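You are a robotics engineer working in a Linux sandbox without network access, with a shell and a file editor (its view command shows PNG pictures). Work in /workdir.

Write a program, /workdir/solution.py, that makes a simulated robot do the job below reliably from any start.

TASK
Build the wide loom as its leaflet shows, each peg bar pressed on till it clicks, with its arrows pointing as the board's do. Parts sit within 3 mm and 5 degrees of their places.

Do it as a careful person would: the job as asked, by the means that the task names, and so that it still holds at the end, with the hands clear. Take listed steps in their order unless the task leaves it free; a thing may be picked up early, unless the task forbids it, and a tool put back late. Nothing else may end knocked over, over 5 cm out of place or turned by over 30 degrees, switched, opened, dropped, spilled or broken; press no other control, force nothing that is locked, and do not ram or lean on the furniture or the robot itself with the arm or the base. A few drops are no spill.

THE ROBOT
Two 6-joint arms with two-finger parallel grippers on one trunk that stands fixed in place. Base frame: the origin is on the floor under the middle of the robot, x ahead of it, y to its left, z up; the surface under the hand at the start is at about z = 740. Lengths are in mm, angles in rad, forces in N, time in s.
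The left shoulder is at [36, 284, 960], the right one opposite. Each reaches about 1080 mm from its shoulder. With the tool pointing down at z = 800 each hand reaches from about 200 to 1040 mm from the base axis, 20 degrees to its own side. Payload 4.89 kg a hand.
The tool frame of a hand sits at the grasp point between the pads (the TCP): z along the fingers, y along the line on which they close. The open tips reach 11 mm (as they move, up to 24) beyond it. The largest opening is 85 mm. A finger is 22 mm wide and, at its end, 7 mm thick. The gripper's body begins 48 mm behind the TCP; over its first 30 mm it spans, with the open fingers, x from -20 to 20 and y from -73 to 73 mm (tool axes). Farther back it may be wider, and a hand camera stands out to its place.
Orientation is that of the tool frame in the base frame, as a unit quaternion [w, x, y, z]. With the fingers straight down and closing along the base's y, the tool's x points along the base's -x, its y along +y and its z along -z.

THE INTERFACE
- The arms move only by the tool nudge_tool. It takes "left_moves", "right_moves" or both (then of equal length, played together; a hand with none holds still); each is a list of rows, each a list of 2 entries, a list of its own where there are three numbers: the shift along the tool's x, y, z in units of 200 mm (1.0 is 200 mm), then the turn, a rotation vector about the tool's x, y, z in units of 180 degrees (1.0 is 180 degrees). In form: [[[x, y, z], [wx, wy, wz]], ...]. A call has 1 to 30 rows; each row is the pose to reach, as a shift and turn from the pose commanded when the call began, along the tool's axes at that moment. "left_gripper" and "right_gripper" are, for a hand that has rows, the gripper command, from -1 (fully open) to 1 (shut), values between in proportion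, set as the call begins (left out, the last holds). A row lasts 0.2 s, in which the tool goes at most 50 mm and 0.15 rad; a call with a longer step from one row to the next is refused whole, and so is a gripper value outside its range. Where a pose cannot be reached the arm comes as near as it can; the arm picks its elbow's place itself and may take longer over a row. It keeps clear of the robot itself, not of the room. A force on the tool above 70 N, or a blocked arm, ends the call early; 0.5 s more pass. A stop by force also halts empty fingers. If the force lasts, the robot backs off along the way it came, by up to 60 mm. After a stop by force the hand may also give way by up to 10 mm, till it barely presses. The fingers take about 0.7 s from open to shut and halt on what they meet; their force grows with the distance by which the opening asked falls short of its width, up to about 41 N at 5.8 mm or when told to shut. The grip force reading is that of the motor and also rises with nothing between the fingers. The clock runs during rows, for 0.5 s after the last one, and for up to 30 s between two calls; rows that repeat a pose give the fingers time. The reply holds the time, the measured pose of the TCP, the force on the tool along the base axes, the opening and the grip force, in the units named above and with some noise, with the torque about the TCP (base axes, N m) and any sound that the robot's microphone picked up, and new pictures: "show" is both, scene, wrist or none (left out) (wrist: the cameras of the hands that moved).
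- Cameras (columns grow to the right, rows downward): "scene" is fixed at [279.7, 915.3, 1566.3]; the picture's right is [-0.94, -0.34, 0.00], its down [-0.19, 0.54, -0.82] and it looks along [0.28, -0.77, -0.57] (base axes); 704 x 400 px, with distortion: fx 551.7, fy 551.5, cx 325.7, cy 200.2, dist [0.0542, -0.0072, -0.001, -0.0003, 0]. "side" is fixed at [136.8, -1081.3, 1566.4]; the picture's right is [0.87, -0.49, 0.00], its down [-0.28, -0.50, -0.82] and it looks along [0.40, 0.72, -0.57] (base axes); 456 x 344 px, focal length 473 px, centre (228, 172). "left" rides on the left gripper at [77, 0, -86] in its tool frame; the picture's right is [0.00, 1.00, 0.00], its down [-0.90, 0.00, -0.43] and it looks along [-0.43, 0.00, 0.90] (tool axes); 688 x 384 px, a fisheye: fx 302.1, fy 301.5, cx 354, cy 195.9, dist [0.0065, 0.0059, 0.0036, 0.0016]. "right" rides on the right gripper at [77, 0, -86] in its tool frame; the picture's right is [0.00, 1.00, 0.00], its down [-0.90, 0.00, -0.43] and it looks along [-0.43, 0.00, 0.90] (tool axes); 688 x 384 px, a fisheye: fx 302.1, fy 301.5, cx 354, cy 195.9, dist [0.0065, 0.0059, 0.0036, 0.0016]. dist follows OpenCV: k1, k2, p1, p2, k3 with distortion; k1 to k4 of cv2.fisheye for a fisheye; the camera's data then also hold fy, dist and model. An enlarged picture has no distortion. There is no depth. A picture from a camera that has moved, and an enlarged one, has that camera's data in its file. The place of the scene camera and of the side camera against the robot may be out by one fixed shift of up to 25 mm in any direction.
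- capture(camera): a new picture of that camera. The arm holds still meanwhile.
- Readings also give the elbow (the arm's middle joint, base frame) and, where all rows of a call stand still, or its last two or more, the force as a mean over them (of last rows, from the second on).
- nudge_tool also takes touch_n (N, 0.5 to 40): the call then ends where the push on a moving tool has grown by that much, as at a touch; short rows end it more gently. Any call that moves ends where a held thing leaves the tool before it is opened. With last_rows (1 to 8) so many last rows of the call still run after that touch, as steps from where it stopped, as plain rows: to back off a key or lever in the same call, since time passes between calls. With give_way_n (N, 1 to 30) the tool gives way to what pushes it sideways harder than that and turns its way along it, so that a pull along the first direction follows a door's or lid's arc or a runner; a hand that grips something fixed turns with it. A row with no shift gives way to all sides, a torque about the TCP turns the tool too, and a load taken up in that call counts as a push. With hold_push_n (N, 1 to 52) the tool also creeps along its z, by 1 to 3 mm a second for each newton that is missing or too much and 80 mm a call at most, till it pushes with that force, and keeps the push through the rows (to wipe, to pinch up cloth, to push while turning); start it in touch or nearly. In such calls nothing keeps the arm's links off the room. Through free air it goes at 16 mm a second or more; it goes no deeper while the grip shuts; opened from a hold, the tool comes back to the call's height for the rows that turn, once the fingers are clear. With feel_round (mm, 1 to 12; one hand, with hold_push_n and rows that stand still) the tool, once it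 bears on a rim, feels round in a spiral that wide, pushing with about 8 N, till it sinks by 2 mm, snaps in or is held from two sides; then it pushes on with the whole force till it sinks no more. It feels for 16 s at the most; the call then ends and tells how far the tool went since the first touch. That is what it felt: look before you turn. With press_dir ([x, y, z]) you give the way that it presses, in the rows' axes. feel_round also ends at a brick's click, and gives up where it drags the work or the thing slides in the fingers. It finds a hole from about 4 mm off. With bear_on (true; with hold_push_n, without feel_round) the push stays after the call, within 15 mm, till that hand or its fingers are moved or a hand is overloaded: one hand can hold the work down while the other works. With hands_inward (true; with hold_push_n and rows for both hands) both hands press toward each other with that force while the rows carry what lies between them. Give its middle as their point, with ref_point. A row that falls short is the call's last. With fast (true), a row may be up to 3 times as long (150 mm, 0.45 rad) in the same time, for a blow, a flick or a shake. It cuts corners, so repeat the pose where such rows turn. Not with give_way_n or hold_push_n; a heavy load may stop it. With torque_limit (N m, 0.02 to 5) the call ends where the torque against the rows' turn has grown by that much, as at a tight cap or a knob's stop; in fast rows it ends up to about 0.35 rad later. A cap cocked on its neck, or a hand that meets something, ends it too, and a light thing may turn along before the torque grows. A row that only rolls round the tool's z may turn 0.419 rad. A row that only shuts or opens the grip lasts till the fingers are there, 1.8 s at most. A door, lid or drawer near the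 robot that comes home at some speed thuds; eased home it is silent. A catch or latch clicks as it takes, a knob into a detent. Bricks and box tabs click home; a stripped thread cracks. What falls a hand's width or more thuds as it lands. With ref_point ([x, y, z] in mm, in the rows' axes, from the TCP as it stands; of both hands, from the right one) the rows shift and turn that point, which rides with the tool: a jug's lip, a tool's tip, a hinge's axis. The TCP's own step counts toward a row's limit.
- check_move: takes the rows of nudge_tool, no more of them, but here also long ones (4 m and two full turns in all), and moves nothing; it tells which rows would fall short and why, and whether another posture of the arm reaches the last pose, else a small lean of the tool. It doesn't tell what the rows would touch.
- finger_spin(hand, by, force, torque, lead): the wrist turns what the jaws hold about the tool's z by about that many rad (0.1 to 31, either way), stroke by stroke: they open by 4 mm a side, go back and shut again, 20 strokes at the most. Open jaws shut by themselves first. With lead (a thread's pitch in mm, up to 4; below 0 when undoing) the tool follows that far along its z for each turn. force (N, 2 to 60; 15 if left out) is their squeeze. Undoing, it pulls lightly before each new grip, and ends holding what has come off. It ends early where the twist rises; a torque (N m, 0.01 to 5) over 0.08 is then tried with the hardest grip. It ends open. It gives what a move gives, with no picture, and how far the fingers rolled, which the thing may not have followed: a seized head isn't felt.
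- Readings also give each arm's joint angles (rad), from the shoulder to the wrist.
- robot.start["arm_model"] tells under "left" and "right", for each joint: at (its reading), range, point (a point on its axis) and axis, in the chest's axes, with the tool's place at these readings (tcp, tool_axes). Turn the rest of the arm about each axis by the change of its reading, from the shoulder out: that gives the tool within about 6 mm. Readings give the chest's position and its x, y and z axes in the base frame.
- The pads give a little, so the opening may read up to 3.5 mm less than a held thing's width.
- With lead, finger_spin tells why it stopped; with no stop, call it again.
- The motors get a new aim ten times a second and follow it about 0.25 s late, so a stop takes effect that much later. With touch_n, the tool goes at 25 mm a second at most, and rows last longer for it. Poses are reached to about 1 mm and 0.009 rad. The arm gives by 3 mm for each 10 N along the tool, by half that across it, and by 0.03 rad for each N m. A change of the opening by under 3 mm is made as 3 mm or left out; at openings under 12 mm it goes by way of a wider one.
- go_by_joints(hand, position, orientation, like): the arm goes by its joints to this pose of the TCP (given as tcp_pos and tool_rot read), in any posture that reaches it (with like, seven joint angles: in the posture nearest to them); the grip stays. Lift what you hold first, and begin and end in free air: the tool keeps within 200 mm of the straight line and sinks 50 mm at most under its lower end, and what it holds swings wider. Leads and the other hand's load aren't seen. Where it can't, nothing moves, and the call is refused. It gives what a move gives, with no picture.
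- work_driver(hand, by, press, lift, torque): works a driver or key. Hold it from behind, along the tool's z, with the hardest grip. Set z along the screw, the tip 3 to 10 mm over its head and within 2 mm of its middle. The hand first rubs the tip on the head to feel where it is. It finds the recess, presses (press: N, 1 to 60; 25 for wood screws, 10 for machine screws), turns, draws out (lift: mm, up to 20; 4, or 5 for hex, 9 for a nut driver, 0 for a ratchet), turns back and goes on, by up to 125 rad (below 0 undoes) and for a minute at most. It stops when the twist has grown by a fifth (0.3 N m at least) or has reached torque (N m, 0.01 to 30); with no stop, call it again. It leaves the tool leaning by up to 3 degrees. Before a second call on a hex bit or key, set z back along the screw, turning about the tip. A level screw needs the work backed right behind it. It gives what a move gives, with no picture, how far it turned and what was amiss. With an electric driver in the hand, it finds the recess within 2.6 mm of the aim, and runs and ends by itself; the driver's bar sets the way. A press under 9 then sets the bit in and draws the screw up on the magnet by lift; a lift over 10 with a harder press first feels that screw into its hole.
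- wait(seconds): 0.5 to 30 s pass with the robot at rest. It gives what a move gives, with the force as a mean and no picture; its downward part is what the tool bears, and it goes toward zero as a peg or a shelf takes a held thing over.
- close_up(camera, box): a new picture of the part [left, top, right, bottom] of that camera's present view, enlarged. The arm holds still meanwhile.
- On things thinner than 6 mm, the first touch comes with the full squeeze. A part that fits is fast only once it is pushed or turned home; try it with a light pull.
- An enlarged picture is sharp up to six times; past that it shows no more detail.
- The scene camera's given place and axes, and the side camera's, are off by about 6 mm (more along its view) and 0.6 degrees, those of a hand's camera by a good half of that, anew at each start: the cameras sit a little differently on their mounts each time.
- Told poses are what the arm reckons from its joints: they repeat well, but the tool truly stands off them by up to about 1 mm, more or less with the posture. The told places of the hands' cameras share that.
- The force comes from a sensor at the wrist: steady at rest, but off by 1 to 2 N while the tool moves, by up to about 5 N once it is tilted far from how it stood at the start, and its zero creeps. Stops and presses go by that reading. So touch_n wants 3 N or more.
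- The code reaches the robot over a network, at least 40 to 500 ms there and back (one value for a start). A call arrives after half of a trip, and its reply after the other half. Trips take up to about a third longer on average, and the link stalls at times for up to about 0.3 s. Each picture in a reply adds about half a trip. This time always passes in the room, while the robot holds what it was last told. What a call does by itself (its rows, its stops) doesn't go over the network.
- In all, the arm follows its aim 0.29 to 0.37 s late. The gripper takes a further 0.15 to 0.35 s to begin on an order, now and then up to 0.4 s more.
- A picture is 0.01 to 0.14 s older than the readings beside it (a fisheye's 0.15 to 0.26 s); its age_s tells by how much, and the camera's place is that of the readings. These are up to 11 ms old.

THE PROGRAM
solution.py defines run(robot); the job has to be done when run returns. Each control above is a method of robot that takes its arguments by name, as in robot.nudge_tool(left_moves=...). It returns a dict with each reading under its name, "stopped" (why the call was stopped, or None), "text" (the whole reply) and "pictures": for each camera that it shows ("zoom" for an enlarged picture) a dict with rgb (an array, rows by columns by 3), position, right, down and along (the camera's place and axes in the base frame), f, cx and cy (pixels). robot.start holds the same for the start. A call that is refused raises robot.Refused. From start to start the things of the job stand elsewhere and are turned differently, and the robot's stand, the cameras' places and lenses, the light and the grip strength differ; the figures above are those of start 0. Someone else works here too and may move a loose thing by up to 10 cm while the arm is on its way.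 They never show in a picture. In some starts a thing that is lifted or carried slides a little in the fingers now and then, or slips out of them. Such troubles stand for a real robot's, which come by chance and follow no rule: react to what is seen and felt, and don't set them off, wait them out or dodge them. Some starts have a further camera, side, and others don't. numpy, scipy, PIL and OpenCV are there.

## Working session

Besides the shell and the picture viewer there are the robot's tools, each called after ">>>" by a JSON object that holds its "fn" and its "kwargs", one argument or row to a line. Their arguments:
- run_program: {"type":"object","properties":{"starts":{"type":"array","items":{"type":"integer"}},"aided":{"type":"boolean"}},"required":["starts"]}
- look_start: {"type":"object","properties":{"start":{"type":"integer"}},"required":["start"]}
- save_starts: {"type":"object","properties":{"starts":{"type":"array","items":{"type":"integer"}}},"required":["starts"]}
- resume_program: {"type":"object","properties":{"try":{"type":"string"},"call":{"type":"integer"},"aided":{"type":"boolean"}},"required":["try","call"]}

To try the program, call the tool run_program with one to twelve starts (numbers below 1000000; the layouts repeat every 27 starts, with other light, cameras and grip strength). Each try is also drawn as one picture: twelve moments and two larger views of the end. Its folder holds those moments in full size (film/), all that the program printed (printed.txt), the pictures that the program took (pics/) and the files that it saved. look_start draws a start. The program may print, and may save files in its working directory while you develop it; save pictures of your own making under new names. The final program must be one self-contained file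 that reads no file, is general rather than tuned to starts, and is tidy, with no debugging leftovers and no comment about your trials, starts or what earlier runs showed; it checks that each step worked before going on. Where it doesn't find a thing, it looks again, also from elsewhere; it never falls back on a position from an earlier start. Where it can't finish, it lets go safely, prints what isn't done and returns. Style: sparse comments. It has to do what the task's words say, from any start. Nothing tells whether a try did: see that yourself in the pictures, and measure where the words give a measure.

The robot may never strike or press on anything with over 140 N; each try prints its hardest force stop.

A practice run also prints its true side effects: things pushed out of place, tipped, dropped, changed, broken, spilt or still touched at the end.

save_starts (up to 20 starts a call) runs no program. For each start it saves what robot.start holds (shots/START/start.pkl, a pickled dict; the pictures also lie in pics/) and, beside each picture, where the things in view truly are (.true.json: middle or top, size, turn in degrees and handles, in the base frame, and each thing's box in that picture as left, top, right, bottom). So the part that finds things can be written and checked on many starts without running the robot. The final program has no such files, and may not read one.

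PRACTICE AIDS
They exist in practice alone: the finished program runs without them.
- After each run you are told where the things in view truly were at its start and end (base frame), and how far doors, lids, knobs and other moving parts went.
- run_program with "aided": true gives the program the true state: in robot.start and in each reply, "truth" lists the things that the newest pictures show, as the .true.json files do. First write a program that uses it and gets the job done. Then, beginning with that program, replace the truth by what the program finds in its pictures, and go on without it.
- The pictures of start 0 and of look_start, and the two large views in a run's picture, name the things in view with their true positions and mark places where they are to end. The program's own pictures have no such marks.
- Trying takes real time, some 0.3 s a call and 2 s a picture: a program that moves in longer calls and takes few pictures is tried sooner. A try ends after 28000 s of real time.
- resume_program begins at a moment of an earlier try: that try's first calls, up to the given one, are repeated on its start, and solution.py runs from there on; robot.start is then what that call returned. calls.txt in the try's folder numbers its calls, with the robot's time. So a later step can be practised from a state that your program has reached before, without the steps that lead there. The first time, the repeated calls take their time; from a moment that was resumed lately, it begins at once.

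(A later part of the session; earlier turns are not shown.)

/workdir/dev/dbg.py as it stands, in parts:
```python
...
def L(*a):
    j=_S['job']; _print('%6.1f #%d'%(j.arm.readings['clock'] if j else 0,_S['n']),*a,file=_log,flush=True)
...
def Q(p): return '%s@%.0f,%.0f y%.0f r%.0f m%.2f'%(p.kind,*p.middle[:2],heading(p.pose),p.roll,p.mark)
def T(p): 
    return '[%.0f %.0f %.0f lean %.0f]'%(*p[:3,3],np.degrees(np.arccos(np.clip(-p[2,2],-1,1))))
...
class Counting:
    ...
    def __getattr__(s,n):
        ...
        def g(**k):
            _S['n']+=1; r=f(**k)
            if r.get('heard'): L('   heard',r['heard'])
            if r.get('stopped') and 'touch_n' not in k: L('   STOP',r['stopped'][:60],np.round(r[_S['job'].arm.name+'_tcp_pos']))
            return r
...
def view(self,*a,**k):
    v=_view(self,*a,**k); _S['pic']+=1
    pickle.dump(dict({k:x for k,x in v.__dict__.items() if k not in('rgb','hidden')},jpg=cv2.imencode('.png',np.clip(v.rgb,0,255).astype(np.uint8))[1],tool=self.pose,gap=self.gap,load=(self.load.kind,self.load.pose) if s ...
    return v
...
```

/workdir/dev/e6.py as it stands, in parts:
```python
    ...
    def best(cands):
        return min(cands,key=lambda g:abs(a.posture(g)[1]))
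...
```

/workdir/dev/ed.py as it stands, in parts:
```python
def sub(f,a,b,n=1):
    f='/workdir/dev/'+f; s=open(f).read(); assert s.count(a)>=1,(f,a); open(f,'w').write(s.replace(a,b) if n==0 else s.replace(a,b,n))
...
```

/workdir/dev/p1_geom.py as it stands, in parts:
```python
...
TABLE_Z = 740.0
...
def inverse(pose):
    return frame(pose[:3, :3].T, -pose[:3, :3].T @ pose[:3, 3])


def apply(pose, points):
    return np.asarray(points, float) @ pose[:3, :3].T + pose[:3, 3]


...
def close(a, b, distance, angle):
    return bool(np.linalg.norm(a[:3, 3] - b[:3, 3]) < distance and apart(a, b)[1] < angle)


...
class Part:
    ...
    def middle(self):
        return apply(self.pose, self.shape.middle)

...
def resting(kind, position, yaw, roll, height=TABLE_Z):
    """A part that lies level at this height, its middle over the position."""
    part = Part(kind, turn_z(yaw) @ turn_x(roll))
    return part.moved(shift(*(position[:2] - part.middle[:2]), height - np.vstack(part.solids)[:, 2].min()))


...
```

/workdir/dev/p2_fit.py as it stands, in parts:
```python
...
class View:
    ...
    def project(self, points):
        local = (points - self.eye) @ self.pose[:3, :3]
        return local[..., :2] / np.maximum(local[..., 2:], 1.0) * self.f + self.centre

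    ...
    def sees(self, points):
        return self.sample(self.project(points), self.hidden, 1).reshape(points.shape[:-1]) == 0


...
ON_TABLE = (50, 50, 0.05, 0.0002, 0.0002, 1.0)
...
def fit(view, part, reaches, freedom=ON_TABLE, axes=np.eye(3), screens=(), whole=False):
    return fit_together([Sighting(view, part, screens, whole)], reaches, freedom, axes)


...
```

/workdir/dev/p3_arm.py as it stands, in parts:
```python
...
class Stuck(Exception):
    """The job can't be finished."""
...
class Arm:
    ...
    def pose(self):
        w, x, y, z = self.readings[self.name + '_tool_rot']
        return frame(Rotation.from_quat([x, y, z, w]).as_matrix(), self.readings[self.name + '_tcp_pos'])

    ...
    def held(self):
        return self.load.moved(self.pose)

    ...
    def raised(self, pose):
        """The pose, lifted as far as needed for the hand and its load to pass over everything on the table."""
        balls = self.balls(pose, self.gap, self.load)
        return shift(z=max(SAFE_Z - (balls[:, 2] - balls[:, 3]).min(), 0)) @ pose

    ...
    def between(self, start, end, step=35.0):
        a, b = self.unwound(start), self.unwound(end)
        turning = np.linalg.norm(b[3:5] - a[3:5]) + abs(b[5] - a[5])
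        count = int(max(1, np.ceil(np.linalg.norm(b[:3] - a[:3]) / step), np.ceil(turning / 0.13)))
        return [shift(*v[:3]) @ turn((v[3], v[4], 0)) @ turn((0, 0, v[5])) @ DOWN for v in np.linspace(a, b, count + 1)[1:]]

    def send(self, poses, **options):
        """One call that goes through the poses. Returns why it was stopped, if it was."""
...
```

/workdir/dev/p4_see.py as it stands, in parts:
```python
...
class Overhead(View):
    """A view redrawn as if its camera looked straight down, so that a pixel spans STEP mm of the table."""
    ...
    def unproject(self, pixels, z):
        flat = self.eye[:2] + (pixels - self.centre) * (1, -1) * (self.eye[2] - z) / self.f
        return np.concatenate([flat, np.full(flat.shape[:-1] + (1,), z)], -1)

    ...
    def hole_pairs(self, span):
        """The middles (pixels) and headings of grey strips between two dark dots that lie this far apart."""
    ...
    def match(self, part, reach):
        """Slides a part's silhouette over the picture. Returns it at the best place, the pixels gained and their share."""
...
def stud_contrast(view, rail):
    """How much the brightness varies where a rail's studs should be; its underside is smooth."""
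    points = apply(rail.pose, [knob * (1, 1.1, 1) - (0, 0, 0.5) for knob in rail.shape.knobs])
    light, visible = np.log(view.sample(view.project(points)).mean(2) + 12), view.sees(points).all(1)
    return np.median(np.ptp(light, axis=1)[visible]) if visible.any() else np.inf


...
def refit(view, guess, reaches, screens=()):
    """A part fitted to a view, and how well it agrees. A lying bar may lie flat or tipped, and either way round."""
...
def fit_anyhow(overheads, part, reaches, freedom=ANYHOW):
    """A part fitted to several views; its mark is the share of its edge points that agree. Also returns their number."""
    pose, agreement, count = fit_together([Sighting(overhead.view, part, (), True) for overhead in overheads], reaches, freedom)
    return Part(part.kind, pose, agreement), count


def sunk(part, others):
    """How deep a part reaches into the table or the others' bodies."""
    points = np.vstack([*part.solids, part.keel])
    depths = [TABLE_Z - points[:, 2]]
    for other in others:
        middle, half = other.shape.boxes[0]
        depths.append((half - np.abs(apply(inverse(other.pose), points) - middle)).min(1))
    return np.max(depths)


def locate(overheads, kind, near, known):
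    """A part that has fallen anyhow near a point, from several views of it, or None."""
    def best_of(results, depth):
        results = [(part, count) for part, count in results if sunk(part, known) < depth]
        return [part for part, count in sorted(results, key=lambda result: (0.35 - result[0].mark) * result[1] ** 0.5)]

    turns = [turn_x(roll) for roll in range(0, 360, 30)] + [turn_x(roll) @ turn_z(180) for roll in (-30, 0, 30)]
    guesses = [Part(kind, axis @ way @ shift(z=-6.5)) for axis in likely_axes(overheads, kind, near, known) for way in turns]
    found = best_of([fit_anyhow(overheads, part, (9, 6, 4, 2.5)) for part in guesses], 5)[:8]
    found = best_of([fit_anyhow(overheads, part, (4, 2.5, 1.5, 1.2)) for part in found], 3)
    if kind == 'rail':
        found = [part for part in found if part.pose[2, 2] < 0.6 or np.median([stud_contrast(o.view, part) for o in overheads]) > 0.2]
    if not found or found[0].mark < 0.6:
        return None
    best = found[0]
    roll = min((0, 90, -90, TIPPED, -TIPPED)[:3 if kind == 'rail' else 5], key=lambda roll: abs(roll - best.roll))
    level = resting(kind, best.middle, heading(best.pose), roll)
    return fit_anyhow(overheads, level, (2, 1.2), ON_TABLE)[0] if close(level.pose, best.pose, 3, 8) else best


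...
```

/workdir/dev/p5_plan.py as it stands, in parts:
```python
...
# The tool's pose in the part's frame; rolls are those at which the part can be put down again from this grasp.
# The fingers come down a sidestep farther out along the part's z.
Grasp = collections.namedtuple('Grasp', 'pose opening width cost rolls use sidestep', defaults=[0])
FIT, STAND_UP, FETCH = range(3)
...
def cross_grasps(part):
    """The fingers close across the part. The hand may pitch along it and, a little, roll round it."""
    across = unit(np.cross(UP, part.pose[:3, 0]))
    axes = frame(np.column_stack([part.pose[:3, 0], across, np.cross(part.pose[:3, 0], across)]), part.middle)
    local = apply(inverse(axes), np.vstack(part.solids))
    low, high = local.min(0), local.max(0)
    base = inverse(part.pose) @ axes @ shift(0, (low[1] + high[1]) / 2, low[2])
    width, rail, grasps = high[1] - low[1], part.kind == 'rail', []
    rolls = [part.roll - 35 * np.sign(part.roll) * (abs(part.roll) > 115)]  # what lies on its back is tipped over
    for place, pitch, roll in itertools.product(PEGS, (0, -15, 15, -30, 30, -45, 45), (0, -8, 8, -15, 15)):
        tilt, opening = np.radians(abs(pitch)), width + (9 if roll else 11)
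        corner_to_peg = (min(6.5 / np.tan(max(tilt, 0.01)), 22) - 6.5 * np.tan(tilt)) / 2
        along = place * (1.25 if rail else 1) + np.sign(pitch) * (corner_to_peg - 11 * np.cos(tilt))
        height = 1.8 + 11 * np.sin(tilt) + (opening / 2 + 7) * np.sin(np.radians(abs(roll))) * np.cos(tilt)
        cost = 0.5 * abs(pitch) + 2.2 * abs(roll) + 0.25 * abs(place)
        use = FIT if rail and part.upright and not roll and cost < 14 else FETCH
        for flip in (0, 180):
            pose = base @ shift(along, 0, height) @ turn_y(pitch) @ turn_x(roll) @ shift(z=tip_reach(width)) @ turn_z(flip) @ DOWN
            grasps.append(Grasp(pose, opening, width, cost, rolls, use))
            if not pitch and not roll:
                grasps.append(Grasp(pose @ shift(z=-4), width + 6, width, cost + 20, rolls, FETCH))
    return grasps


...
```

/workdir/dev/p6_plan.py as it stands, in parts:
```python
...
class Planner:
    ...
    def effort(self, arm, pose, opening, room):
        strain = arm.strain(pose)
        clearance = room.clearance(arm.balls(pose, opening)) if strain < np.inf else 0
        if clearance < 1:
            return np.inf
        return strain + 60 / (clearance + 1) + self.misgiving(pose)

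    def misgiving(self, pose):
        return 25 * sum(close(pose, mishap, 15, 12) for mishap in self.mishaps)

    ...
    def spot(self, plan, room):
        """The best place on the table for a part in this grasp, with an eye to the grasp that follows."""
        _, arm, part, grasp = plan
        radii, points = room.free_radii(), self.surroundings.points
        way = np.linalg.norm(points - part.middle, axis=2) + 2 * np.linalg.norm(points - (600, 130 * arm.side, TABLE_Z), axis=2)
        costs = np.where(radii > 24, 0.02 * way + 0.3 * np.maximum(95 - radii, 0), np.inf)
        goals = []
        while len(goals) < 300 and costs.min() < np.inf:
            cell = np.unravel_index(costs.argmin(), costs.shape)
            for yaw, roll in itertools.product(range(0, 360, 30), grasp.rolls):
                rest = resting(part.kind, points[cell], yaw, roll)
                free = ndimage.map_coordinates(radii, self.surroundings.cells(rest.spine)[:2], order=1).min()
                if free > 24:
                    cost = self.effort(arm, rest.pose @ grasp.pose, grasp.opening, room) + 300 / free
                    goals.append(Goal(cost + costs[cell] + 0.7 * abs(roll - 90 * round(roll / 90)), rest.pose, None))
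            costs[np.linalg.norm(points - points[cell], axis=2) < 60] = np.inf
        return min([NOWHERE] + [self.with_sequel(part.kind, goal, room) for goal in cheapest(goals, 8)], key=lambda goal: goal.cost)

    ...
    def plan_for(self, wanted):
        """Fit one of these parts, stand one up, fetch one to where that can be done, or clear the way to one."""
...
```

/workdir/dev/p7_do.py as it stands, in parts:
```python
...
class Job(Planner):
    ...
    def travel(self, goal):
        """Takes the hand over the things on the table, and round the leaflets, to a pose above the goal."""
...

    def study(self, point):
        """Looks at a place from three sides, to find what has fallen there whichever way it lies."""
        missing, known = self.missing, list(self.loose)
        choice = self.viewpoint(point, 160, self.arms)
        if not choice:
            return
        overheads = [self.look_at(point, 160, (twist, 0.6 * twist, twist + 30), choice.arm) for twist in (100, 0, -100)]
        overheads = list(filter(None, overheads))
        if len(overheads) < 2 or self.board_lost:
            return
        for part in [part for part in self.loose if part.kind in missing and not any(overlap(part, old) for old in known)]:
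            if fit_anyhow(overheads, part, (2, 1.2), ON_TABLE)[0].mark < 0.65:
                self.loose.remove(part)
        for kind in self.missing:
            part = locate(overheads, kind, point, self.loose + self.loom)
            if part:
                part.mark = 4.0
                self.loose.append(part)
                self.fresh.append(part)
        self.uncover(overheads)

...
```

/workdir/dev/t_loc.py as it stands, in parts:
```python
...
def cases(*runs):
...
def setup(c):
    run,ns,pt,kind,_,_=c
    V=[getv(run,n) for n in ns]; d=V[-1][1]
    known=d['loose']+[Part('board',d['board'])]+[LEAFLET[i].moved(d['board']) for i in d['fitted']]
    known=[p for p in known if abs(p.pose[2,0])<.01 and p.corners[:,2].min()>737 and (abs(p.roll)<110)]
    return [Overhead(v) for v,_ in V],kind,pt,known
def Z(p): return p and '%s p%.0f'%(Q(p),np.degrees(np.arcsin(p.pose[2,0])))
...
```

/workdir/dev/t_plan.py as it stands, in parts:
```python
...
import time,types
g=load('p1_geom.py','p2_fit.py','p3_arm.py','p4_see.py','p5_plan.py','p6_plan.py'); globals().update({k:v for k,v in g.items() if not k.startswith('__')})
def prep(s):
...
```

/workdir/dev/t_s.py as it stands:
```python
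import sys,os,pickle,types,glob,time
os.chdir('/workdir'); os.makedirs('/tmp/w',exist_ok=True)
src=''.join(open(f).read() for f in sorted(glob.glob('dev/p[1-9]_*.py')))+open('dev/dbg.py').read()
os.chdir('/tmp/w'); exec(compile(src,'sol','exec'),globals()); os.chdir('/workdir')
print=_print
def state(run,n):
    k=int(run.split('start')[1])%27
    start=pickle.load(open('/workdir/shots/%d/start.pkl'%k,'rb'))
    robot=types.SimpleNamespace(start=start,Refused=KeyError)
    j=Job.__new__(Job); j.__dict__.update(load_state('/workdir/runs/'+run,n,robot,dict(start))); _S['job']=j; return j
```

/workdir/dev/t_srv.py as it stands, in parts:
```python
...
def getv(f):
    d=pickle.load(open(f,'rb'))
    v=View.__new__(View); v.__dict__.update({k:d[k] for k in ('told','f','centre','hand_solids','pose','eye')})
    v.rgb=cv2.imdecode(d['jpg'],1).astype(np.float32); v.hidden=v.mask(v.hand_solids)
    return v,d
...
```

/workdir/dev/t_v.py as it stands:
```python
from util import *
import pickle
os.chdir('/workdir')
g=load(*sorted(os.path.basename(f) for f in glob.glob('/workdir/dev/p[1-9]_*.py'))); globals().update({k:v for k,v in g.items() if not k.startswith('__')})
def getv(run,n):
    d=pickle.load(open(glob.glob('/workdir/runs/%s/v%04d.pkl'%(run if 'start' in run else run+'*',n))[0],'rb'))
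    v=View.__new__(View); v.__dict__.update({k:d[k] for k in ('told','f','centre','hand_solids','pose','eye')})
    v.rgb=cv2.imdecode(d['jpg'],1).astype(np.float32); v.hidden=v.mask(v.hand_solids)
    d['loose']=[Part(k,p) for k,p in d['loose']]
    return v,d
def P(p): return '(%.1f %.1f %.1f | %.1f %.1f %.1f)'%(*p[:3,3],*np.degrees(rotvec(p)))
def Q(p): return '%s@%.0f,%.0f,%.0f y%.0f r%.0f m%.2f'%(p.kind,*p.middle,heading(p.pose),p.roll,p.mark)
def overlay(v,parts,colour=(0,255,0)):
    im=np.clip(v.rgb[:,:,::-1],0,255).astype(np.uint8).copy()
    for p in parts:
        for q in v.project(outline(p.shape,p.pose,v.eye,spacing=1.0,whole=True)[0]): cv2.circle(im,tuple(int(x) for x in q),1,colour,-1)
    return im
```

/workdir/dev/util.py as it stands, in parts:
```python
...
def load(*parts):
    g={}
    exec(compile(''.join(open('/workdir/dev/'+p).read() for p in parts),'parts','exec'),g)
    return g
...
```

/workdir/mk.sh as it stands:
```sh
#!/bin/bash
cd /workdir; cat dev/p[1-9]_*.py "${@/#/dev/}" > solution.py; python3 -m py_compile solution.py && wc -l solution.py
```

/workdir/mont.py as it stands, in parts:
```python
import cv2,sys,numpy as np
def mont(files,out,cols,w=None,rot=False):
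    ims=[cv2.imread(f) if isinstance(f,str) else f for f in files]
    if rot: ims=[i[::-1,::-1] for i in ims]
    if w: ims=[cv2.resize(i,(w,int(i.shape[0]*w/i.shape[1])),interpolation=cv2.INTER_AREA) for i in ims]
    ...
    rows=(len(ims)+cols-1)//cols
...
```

View /workdir/pics/a.png

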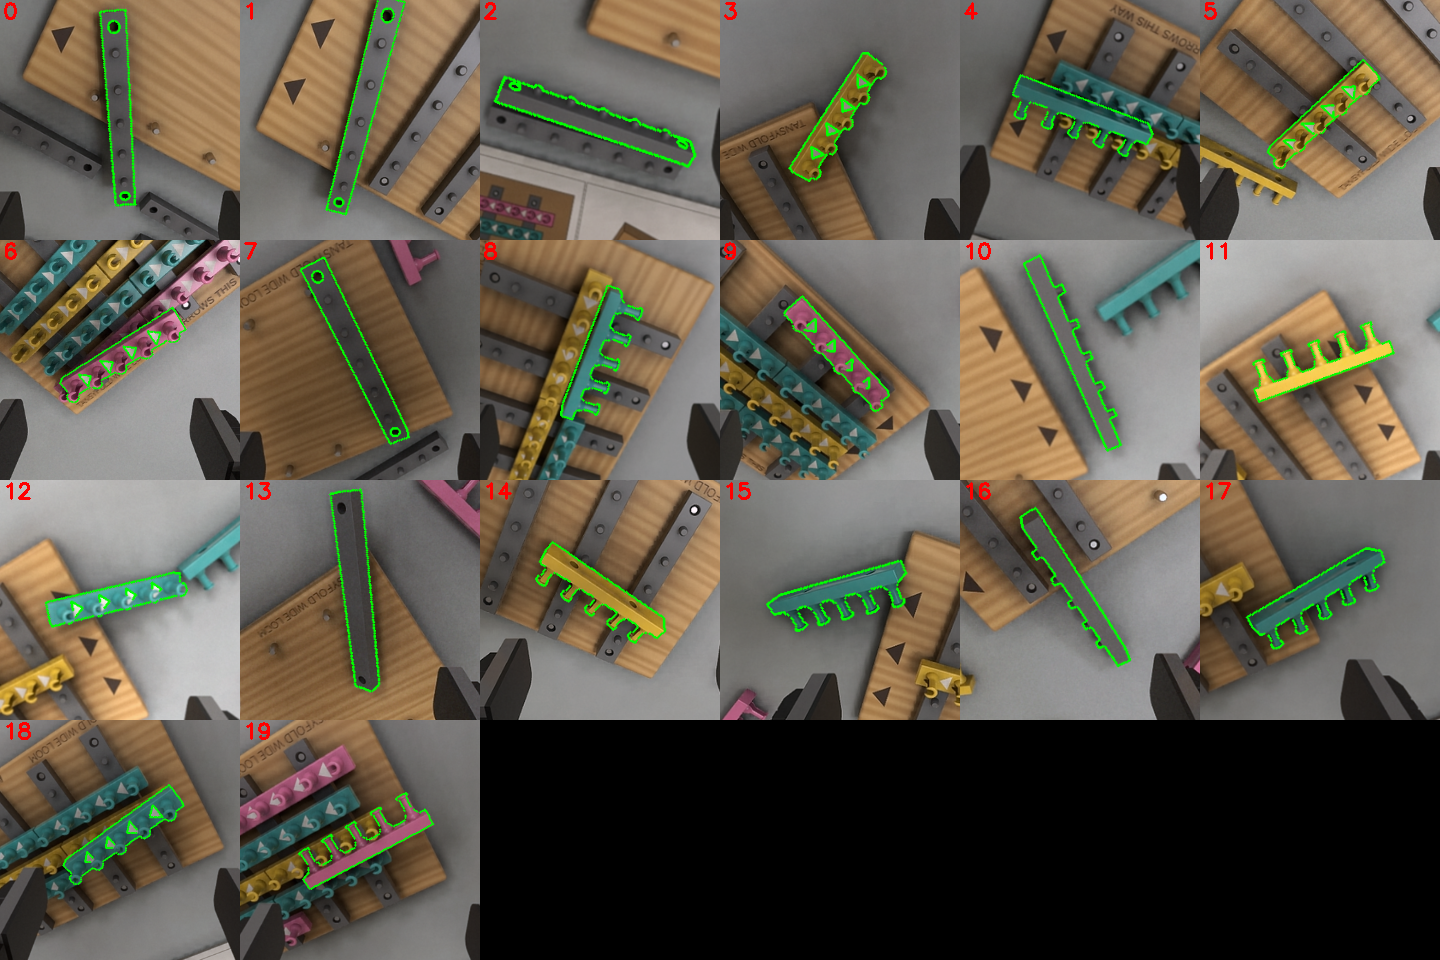

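```bash
cd /workdir; cat > /tmp/a.py <<'E'
import sys; sys.path.insert(0,'/workdir/dev')
from t_loc import *
C=[c for c in cases('023') if not c[4]]
for c in C[::2]:
    a=setup(c)
    if len(a[0])>1: print(c[0][4:],c[1][-1],c[2],Z(locate(*a)),'| was',c[5][:36])
E
python3 /tmp/a.py > /tmp/o1 &
cat > /tmp/b.py <<'E'
import sys; sys.path.insert(0,'/workdir/dev')
import t_loc
exec(open('/workdir/dev/t_s.py').read())
for i,c in enumerate([c for c in t_loc.cases('023') if c[4]]):
    if c[3]!='rail' and i not in (6,8,15,19): continue
    p=t_loc.locate(*t_loc.setup(c)); p=Part(p.kind,p.pose)
    n=max(int(f[-8:-4]) for f in glob.glob('runs/%s/s0*.pkl'%c[0]) if int(f[-8:-4])<c[1][0])
    j=state(c[0],n); j.loose.append(p); plan=j.plan_for([p])
    print(i,c[0],Q(p),plan and (Q(plan.part),plan.grasp.use,round(plan.cost),T(plan.part.pose@plan.grasp.pose)))
E
python3 /tmp/b.py; wait; cat /tmp/o1; awk '$1>215 && $1<290 || $1>425&&$1<490' runs/023_start20/log.txt | grep -v settle | cut -c1-120
```

```text
0 023_start14 rail@642,-72 y-146 r-1 m0.00 ('rail@642,-72 y-146 r-1 m0.00', 0, 39, '[683 -43 786 lean 0]')
1 023_start14 rail@607,-84 y17 r4 m0.00 ('rail@607,-84 y17 r4 m0.00', 0, 144, '[607 -84 786 lean 0]')
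2 023_start15 rail@940,-92 y88 r-90 m0.00 ('rail@952,77 y-100 r-0 m0.86', 2, 235, '[946 78 770 lean 15]')
6 023_start17 pink@601,-33 y159 r-0 m0.00 ('pink@601,-33 y159 r-0 m0.00', 0, 11, '[611 -36 836 lean 0]')
7 023_start18 rail@776,33 y-3 r-1 m0.00 ('rail@776,33 y-3 r-1 m0.00', 0, 33, '[774 33 791 lean 4]')
8 023_start19 teal@608,-36 y14 r-92 m0.00 None
10 023_start20 rail@620,116 y175 r90 m0.00 ('rail@620,116 y175 r90 m0.00', 2, 139, '[620 116 766 lean 0]')
13 023_start21 rail@620,52 y153 r142 m0.00 None
15 023_start22 teal@714,-257 y129 r90 m0.00 ('teal@714,-257 y129 r90 m0.00', 2, 125, '[716 -260 776 lean 12]')
16 023_start23 rail@602,-27 y64 r89 m0.00 ('rail@602,-27 y64 r89 m0.00', 2, 124, '[614 -1 776 lean 14]')
19 023_start24 pink@734,34 y91 r-100 m0.00 ('pink@734,34 y91 r-100 m0.00', 2, 135, '[733 74 804 lean 1]')
start14 150 [726.  68.] rail@641,-71,768 y-145 r2 m0.96 p0 | was rail@659,32 y91 r-180 m0.54 z-4 pitc
start14 168 [660. -59.] rail@642,-72,769 y-146 r0 m0.96 p-0 | was rail@642,-72 y-146 r0 m0.96 z29 pitc
start15 122 [940. -92.] rail@960,-94,753 y-92 r-148 m0.63 p1 | was rail@940,-92 y88 r-90 m0.89 z8 pitch
start15 159 [940. -93.] rail@940,-92,748 y88 r-90 m0.91 p-0 | was rail@960,-93 y88 r141 m0.67 z15 pitc
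start15 194 [ 610. -340.] rail@611,-340,747 y60 r-103 m0.74 p-0 | was rail@609,-339 y60 r-90 m0.85 z8 pitc
start18 82 [906. -15.] rail@775,33,774 y177 r7 m1.00 p-4 | was rail@986,82 y90 r178 m0.82 z-4 pitch
start18 148 [866.  82.] rail@775,33,773 y177 r-2 m0.94 p-4 | was None 1.7s
start18 163 [986. -38.] None | was rail@990,11 y90 r93 m0.57 z-3 pitch 
start18 221 [1056.  128.] None | was None 1.3s
start18 247 [1056.  248.] None | was None 1.6s
start18 296 [781. -50.] rail@775,33,774 y177 r1 m0.97 p-4 | was None 1.6s
start18 326 [661. -50.] rail@775,33,773 y177 r-2 m0.97 p-4 | was None 1.4s
start18 340 [ 781. -170.] rail@781,-72,771 y0 r-52 m0.71 p-0 | was None 2.0s
start18 386 [781. -50.] rail@775,33,773 y177 r0 m0.98 p-4 | was None 2.2s
start21 76 [493.  37.] None | was rail@601,61 y153 r147 m0.69 z23 pitc
start21 183 [481.  61.] rail@621,51,767 y153 r139 m0.98 p-0 | was None 0.9s
start21 198 [620.  51.] rail@620,51,768 y153 r142 m0.95 p0 | was None 1.6s
start21 232 [ 527. -115.] rail@619,50,772 y153 r-57 m0.89 p0 | was None 1.4s
start21 259 [527.   5.] None | was None 1.5s
start21 289 [ 431. -326.] rail@268,-268,798 y129 r-79 m0.65 p-43 | was None 1.0s
start21 349 [265. -68.] None | was None 0.4s
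start21 403 [680. -50.] None | was None 1.8s
start22 416 [711. -53.] None | was teal@712,-53 y91 r176 m0.78 z28 pitc
start23 173 [482. -48.] rail@602,-27,766 y64 r90 m0.90 p-14 | was None 1.6s
start23 192 [620. -12.] rail@602,-27,765 y-116 r-88 m0.79 p14 | was rail@648,-139 y-110 r-63 m0.58 z12 p
start23 208 [615. -10.] rail@602,-27,765 y64 r89 m0.82 p-14 | was None 1.0s
start23 238 [615. 110.] rail@602,-26,764 y64 r89 m0.88 p-14 | was None 1.1s
start23 252 [735. -10.] rail@602,-27,765 y64 r89 m0.88 p-14 | was None 2.0s
start23 302 [519. -94.] rail@602,-27,765 y64 r90 m0.85 p-14 | was None 1.7s
start24 643 [682.   5.] pink@734,34,786 y91 r-100 m0.80 p-0 | was pink@734,34 y91 r-100 m0.80 z46 pitc
 224.8 #99    fit rail (-1.1 1.3 -0.0 | -0.0 0.0 0.2) 0.80 257
 232.9 #103    gap 16.1/16.2
 232.9 #103 PUT rail@655,330 y30 r-0 m0.00 [625 313 767 lean 45]
 248.5 #107    feel 5 -> True [ 0.  -0.3  5.4]
 257.9 #112 look [655. 330.] left [650 331 870 lean 0] loose 12 miss {}
 257.9 #112 FORGET rail@655,330 y30 r0 m0.00
 262.8 #114 look [655. 330.] left [656 317 900 lean 0] loose 12 miss {}
 267.9 #116 look [655. 330.] left [642 332 900 lean 0] loose 12 miss {}
 272.9 #118 look [655. 330.] left [659 342 900 lean 0] loose 12 miss {}
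 272.9 #118 PICK left rail@656,332 y-150 r0 m1.71 use 0 cost 20 [656 332 766 lean 0]
 283.7 #122    fit rail (0.1 0.3 0.0 | 0.0 0.0 -0.0) 0.83 315
 426.3 #180    fit rail (-0.3 0.3 -0.0 | -0.0 0.0 0.1) 0.89 270
 434.4 #184    gap 16.5/16.2
 434.4 #184 PUT rail@655,330 y0 r-0 m0.00 [650 324 772 lean 33]
 447.8 #187    feel 5 -> True [ 0.5 -0.1  5.7]
 456.2 #192 look [655. 330.] left [650 331 871 lean 0] loose 11 miss {}
 456.2 #192 FORGET rail@655,330 y0 r0 m0.00
 461.1 #194 look [655. 330.] left [656 317 900 lean 0] loose 11 miss {}
 466.2 #196 look [655. 330.] left [642 332 900 lean 0] loose 11 miss {}
 471.1 #198 look [655. 330.] left [659 342 900 lean 0] loose 11 miss {}
 471.1 #198 PICK left rail@656,330 y-177 r-0 m1.72 use 0 cost 20 [656 330 766 lean 0]
 481.6 #202    fit rail (-0.4 0.0 0.0 | 0.0 0.0 -0.1) 0.83 315
```

```bash
cd /workdir; awk '$1>160 && $1<520' runs/023_start15/log.txt | grep -v "settle\|fit board\|PRINT Try" | cut -c1-120
```

```text
 162.3 #74 look [ 868. -125.] right [865 -113 900 lean 0] loose 12 miss {'rail': 1}
 162.3 #74 LOCATE rail rail@940,-92 y88 r-90 m0.85 z8 pitch -0 1.3s
 176.7 #78 look [952.  77.] left [924 88 867 lean 12] loose 13 miss {}
 176.7 #78 PICK left rail@951,77 y-100 r-0 m1.77 use 2 cost 164 [949 83 771 lean 17]
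 186.6 #82    fit rail (0.2 0.1 0.0 | 0.0 -0.0 -0.0) 0.78 272
 194.2 #86    gap 16.8/16.2
 194.2 #86 PUT rail@495,20 y-120 r-0 m0.00 [495 27 770 lean 17]
 206.7 #89    feel 5 -> True [ 0.4 -0.1  5.2]
 216.0 #94 look [495.  20.] left [492 23 870 lean 0] loose 13 miss {}
 216.0 #94 PICK left rail@495,20 y-120 r0 m1.98 use 0 cost 22 [495 20 766 lean 0]
 224.9 #98    fit rail (0.2 0.2 0.0 | -0.0 -0.0 0.0) 0.82 315
 232.5 #102    gap 16.0/16.2
 232.5 #102 INSTALL rail [-25.   0.]
 237.5 #104    fit rail (-0.4 0.8 -0.1 | -0.2 -0.8 -0.1) 0.95 222
 242.4 #107    fit rail (-0.0 -0.2 -0.0 | -0.1 0.1 -0.0) 0.99 221
 247.4 #108    feel 7 -> True [-0.3  0.1  4.4]
 250.4 #111    fit rail (0.0 -0.1 0.0 | -0.0 -0.0 -0.0) 0.97 315
 250.4 #111 PRINT Fitted part 2 of 14 (rail)
 260.9 #114 look [961. -94.] right [917 -110 894 lean 12] loose 12 miss {}
 263.0 #116 look [940. -92.] right [898 -108 894 lean 12] loose 12 miss {}
 263.0 #116 FORGET rail@961,-94 y-90 r-0 m1.63
 263.0 #116 FORGET rail@940,-92 y88 r-90 m4.00
 268.5 #118 look [940. -92.] right [916 -115 897 lean 12] loose 10 miss {'rail': 2}
 273.2 #120 look [940. -92.] right [897 -108 894 lean 12] loose 10 miss {'rail': 2}
 277.8 #122 look [940. -92.] right [907 -91 896 lean 12] loose 10 miss {'rail': 2}
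 277.8 #122 LOCATE rail rail@940,-92 y88 r-90 m0.89 z8 pitch -0 1.2s
 284.1 #124 look [990   0] right [901 -40 904 lean 24] loose 11 miss {'rail': 1}
 288.4 #126 look [ 990 -200] right [937 -193 925 lean 12] loose 11 miss {'rail': 1}
 292.6 #128 look [850   0] right [830 -10 929 lean 0] loose 11 miss {'rail': 1}
 296.1 #130 look [ 850 -200] right [829 -206 930 lean 0] loose 11 miss {'rail': 1}
 308.0 #134 look [990 200] left [945 230 924 lean 12] loose 11 miss {'rail': 1}
 318.0 #137 look [650   0] right [651 -22 929 lean 0] loose 11 miss {'rail': 1}
 321.6 #139 look [820. -92.] right [827 -104 901 lean 0] loose 11 miss {'rail': 1}
 326.6 #141 look [820. -92.] right [808 -97 900 lean 0] loose 11 miss {'rail': 1}
 331.2 #143 look [820. -92.] right [817 -80 900 lean 0] loose 11 miss {'rail': 1}
 331.2 #143 LOCATE rail rail@798,26 y0 r-169 m0.98 z22 pitch -0 1.2s
 331.2 #143 PICK right rail@940,-92 y88 r-90 m4.00 use 2 cost 149 [940 -99 768 lean 30]
 341.8 #147    fit rail (-0.4 0.0 -0.1 | 0.0 0.1 -0.0) 0.97 198
 345.6 #149    feel 7 -> True [ 0.9 -0.5 12. ]
 345.6 #149 !! pick Trouble something is in the way
 354.6 #153 look [940. -93.] right [911 -104 866 lean 12] loose 12 miss {}
 354.6 #153 FORGET rail@940,-93 y88 r-90 m0.00
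 359.4 #155 look [940. -93.] right [915 -116 897 lean 12] loose 11 miss {'rail': 1}
 364.2 #157 look [940. -93.] right [897 -109 894 lean 12] loose 11 miss {'rail': 1}
 368.9 #159 look [940. -93.] right [906 -92 897 lean 12] loose 11 miss {'rail': 1}
 368.9 #159 LOCATE rail rail@960,-93 y88 r141 m0.67 z15 pitch -0 0.9s
 383.0 #162 FORGET rail@798,26 y0 r-169 m4.00
 383.0 #162 look [798.  26.] left [787 33 901 lean 0] loose 11 miss {'rail': 1}
 393.7 #165 look [960. -93.] right [916 -109 893 lean 12] loose 11 miss {'rail': 1}
 393.7 #165 FORGET rail@960,-93 y88 r141 m4.00
 399.1 #167 look [960. -93.] right [936 -116 897 lean 12] loose 11 miss {'rail': 1}
 403.9 #169 look [960. -93.] right [916 -109 895 lean 12] loose 11 miss {'rail': 1}
 408.6 #171 look [960. -93.] right [927 -92 896 lean 12] loose 11 miss {'rail': 1}
 408.6 #171 LOCATE rail rail@940,-92 y88 r-90 m0.90 z8 pitch -0 1.2s
 408.6 #171 PICK right rail@940,-92 y88 r-90 m4.00 use 2 cost 196 [933 -117 770 lean 15]
 422.7 #176    fit rail (-0.1 -0.0 -0.1 | 0.0 -0.0 0.0) 0.82 214
 430.2 #180    gap 17.9/16.5
 430.2 #180 PUT rail@610,-340 y60 r-90 m0.00 [592 -358 770 lean 15]
 441.8 #183    feel 5 -> True [0.3 0.2 7.2]
 450.7 #188 look [ 610. -340.] right [605 -340 870 lean 0] loose 12 miss {}
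 450.7 #188 FORGET rail@610,-340 y60 r-90 m0.00
 455.9 #190 look [ 610. -340.] right [615 -353 900 lean 0] loose 11 miss {'rail': 1}
 461.4 #192 look [ 610. -340.] right [597 -342 900 lean 0] loose 11 miss {'rail': 1}
 466.4 #194 look [ 610. -340.] right [610 -327 900 lean 0] loose 11 miss {'rail': 1}
 466.4 #194 LOCATE rail rail@609,-339 y60 r-90 m0.85 z8 pitch 0 0.9s
 466.4 #194 PICK right rail@609,-339 y60 r-90 m4.00 use 1 cost 79 [597 -332 762 lean 0]
 476.2 #198    fit rail (0.1 -0.0 -0.1 | 0.0 0.0 0.0) 0.96 217
 482.2 #201    feel 5 -> False [ 0.  -0.3  0.6]
 485.9 #203    gap 54.0/53.5
 485.9 #203 PUT rail@555,-345 y0 r-28 m0.00 [555 -352 770 lean 62]
 498.8 #206    feel 5 -> True [ 0.3 -0.3  5.8]
 508.9 #211 look [ 555. -345.] right [551 -345 870 lean 0] loose 12 miss {}
 508.9 #211 PICK right rail@555,-349 y-0 r0 m1.83 use 0 cost 21 [555 -349 766 lean 0]
 516.1 #215    fit rail (-0.1 -0.2 0.0 | 0.0 -0.0 0.1) 0.94 315
```

```bash
cd /workdir; cat > /tmp/a.py <<'E'
import sys; sys.path.insert(0,'/workdir/dev')
from t_loc import *
ims=[]
for run,n,xy in (('023_start20',112,(655,330)),('023_start20',192,(655,330)),('023_start15',116,(950,-93)),('023_start15',114,(950,-93))):
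    v,d=getv(run,n); o=Overhead(v)
    ps=[p for p in d['loose'] if p.kind=='rail' and np.linalg.norm(p.middle[:2]-xy)<40]
    scale=(o.eye[2]-740)/(o.eye[2]-751)
    print(run,n,[(np.round(o.unproject(a,751.5)[:2]),round(b)) for a,b in o.hole_pairs(126*scale)])
    for p in ps: print('   ',Z(p),'share %.2f'%o.match(p,5)[2],'fit %.2f %.2f'%(fit(v,p,(5,2))[1],refit(v,p,(4,2.5,1.5))[1]),'studs %.2f'%stud_contrast(v,p),'sees %.2f'%o.sees(p.spine).mean())
    ims.append(cv2.resize(v.rgb[:,:,::-1].astype(np.uint8),(400,400)))
    im=(o.colours['rail']*255*o.seen+60*~o.seen).astype(np.uint8)
    c=o.project(np.array([*xy,750.])); M=np.array([[2.5,0,200-2.5*c[0]],[0,2.5,200-2.5*c[1]]])
    ims.append(cv2.cvtColor(cv2.warpAffine(im,M,(400,400)),cv2.COLOR_GRAY2BGR))
mont(ims,'pics/a.png',4,350)
E
python3 /tmp/a.py
```

```text
023_start20 112 [(array([656., 332.]), -150)]
    rail@655,330,748 y30 r0 m0.00 p0 share 1.00 fit 0.47 0.50 studs 0.31 sees 1.00
023_start20 192 [(array([656., 330.]), -177)]
    rail@655,330,748 y0 r0 m0.00 p0 share 0.99 fit 0.55 0.60 studs 0.37 sees 1.00
023_start15 116 [(array([935., -92.]), -93), (array([949., -93.]), -80), (array([947., -93.]), -104), (array([961., -94.]), -91)]
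    rail@961,-94,748 y-90 r-0 m0.00 p-0 share 0.90 fit 0.38 0.37 studs 0.48 sees 1.00
    rail@940,-92,748 y88 r-90 m0.00 p-0 share 0.89 fit 0.91 0.94 studs 0.74 sees 1.00
023_start15 114 [(array([935., -92.]), -92), (array([947., -93.]), -103), (array([961., -95.]), -91)]
    rail@961,-94,748 y-90 r-0 m0.00 p-0 share 0.97 fit 0.38 0.41 studs 0.54 sees 1.00
    rail@940,-92,748 y88 r-90 m0.00 p-0 share 0.94 fit 0.94 0.96 studs 0.77 sees 1.00
```

View /workdir/pics/a.png

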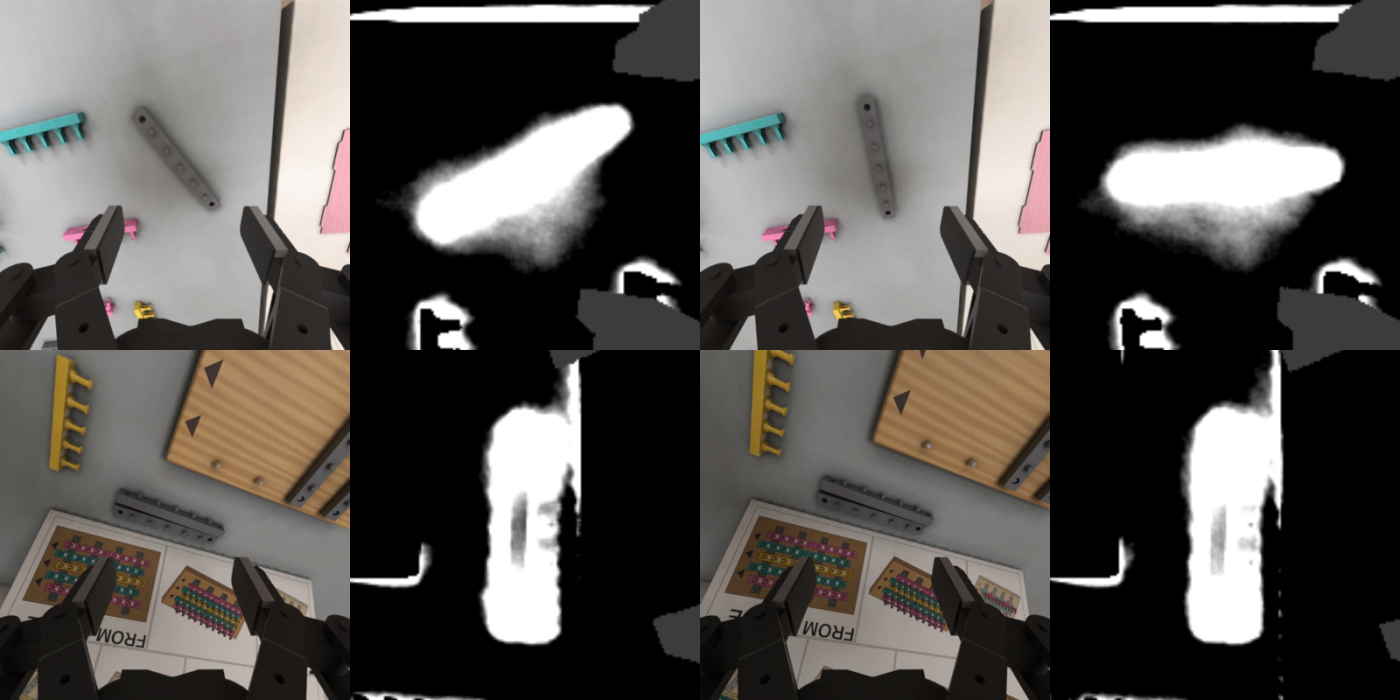

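```bash
cd /workdir/dev; python3 - <<'E'
from ed import *
sub('p5_plan.py',"""# The fingers come down a sidestep farther out along the part's z.
Grasp = collections.namedtuple('Grasp', 'pose opening width cost rolls use sidestep', defaults=[0])""","""# The fingers come down a sidestep farther out along the part's z, and put it down this far (drop) above the table.
Grasp = collections.namedtuple('Grasp', 'pose opening width cost rolls use sidestep drop', defaults=[0, 0])""")
sub('p5_plan.py',"""    rolls = [part.roll - 35 * np.sign(part.roll) * (abs(part.roll) > 115)]  # what lies on its back is tipped over
""","""    on_back = abs(part.roll) > 120  # such a part is let go so that it tips over
    rolls, drop = [part.roll - 28 * np.sign(part.roll) * on_back], 13 * on_back
""")
sub('p5_plan.py',"Grasp(pose, opening, width, cost, rolls, use))\n            if not","Grasp(pose, opening, width, cost, rolls, use, 0, drop))\n            if not")
sub('p5_plan.py',"cost + 20, rolls, FETCH))","cost + 20, rolls, FETCH, 0, drop))")
sub('p6_plan.py',"rest = resting(part.kind, points[cell], yaw, roll)","rest = resting(part.kind, points[cell], yaw, roll, TABLE_Z + grasp.drop)")
sub('p6_plan.py',"""        if clearance < 1:
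            return np.inf
        return strain + 60 / (clearance + 1) + self.misgiving(pose)""","""        if clearance < 0.1:
            return np.inf
        return strain + 60 / (clearance + 1) + 300 * (clearance < 1) + self.misgiving(pose)""")
sub('p4_see.py',"""    points = np.vstack([*part.solids, part.keel])
""","""    low, high = part.shape.body[0], part.shape.body[-1]
    body = list(itertools.product(*(np.linspace(a, b, count) for a, b, count in zip(low, high, (13, 5, 3)))))
    points = np.vstack([*part.solids, apply(part.pose, body)])
""")
sub('p4_see.py',"found[0].mark < 0.6:","found[0].mark < 0.66:")
sub('p4_see.py',"""    return fit_anyhow(overheads, level, (2, 1.2), ON_TABLE)[0] if close(level.pose, best.pose, 3, 8) else best
""","""    level = fit_anyhow(overheads, level, (2, 1.2), ON_TABLE)[0]
    return level if close(level.pose, best.pose, 5, 20) and level.mark > best.mark - 0.1 and sunk(level, known) < 2 else best
""")
sub('p7_do.py',"    def study(self, point):","    def study(self, point, may_follow=True):")
sub('p7_do.py',"""            if part:
                part.mark = 4.0""","""            if part and may_follow and np.linalg.norm(part.middle[:2] - point) > 80:
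                return self.study(part.middle[:2], False)
            if part:
                part.mark = 4.0""")
sub('dbg.py',"""            if r.get('heard')""","""            if r.get('truth'): _S['truth']=r['truth']
            if r.get('heard')""")
sub('dbg.py',"tool=self.pose,","truth=_S.get('truth'),tool=self.pose,")
E
cd ..; python3 /tmp/b.py; python3 dev/t_loc.py 023 | cut -d'|' -f1
```

```text
0 023_start14 rail@642,-72 y-146 r-1 m0.00 ('rail@642,-72 y-146 r-1 m0.00', 0, 39, '[683 -43 786 lean 0]')
1 023_start14 rail@607,-84 y17 r4 m0.00 ('rail@607,-84 y17 r4 m0.00', 0, 144, '[607 -84 786 lean 0]')
2 023_start15 rail@940,-92 y88 r-90 m0.00 ('rail@952,77 y-100 r-0 m0.86', 2, 235, '[946 78 770 lean 15]')
6 023_start17 pink@601,-33 y159 r-0 m0.00 ('pink@601,-33 y159 r-0 m0.00', 0, 11, '[611 -36 836 lean 0]')
7 023_start18 rail@776,33 y-3 r-1 m0.00 ('rail@776,33 y-3 r-1 m0.00', 0, 33, '[774 33 791 lean 4]')
8 023_start19 teal@608,-36 y14 r-92 m0.00 ('teal@608,-36 y14 r-92 m0.00', 2, 457, '[595 -26 793 lean 2]')
10 023_start20 rail@620,116 y175 r90 m0.00 ('rail@620,116 y175 r90 m0.00', 2, 139, '[620 116 766 lean 0]')
13 023_start21 rail@620,52 y153 r142 m0.00 ('rail@620,52 y153 r142 m0.00', 2, 150, '[575 73 786 lean 0]')
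15 023_start22 teal@714,-257 y129 r90 m0.00 ('teal@714,-257 y129 r90 m0.00', 2, 125, '[716 -260 776 lean 12]')
16 023_start23 rail@602,-27 y64 r89 m0.00 ('rail@602,-27 y64 r89 m0.00', 2, 124, '[614 -1 776 lean 14]')
19 023_start24 pink@734,34 y91 r-100 m0.00 ('pink@734,34 y91 r-100 m0.00', 2, 135, '[733 74 804 lean 1]')
0 start14 52 rail@642,-72,768 y-146 r-1 m0.94 p-0 3s 
1 start14 186 rail@607,-84,769 y17 r4 m0.94 p-0 3s 
2 start15 74 rail@940,-92,748 y88 r-90 m0.85 p-0 2s 
3 start15 301 yellow@728,139,768 y-58 r-9 m0.94 p17 5s 
4 start15 503 teal@796,-75,789 y92 r90 m0.75 p-0 10s 
5 start17 198 yellow@626,-77,785 y166 r-0 m0.78 p-0 11s 
6 start17 737 pink@601,-33,811 y159 r-0 m0.72 p-0 11s 
7 start18 51 rail@776,33,773 y-3 r-1 m0.93 p4 3s 
8 start19 301 teal@608,-36,780 y14 r-92 m0.78 p0 9s 
9 start19 489 pink@677,20,785 y7 r-0 m0.91 p0 5s 
10 start20 136 rail@620,116,748 y175 r90 m0.86 p0 2s 
11 start20 295 yellow@570,61,774 y71 r-110 m0.90 p-15 5s 
12 start20 495 teal@594,110,767 y67 r-5 m0.88 p-16 10s 
13 start21 54 rail@620,52,768 y153 r142 m0.97 p0 2s 
14 start22 137 yellow@755,-49,781 y81 r100 m0.87 p-4 6s 
15 start22 315 teal@714,-257,759 y129 r90 m0.84 p12 5s 
16 start23 149 rail@602,-27,765 y64 r89 m0.80 p-14 2s 
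17 start24 269 teal@775,88,764 y86 r89 m0.89 p-19 4s 
18 start24 447 teal@730,11,811 y-82 r0 m0.94 p0 9s 
19 start24 635 pink@734,34,786 y91 r-100 m0.82 p-1 4s 
```

```bash
cd /workdir; cat > dev/drop.py <<'E'

# ---- dev only: lets go on the way on purpose, to exercise the recovery
_install=Job.install
def install(self,goal):
    if 'rng' not in _S:
        _S['rng']=np.random.default_rng(int(abs(self.robot.start['left_tcp_pos'][0]*100+self.robot.start['right_tcp_pos'][1]*10))+5); _S['next']=0
    r=_S['rng']
    if len(self.fitted)>=_S['next']:
        _S['next']=len(self.fitted)+1; arm=self.arm
        end=self.board@goal.pose@inverse(arm.load.pose); a,b=arm.raised(arm.pose),arm.raised(end)
        path=arm.between(a,b,10); on=[p for p in path if (np.abs(apply(inverse(self.board),p[:3,3])[:2])<(160,120)).all()] or path[-1:]
        self.travel(on[int(r.random()*len(on))]); L('DROP',len(self.fitted),arm.load.kind,np.round(apply(inverse(self.board),arm.held.middle)))
        self.robot.nudge_tool(**{arm.name+'_moves':[[[0,0,0],[0,0,0]]],arm.name+'_gripper':-1})
        arm.send([arm.pose],**{arm.name+'_gripper':1}); arm.send([arm.pose]*3)
    _install(self,goal)
    if len(self.fitted)>=6: raise Stuck('test over')
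Job.install=install
E
./mk.sh dbg.py drop.py
```

```text
1710 solution.py
```

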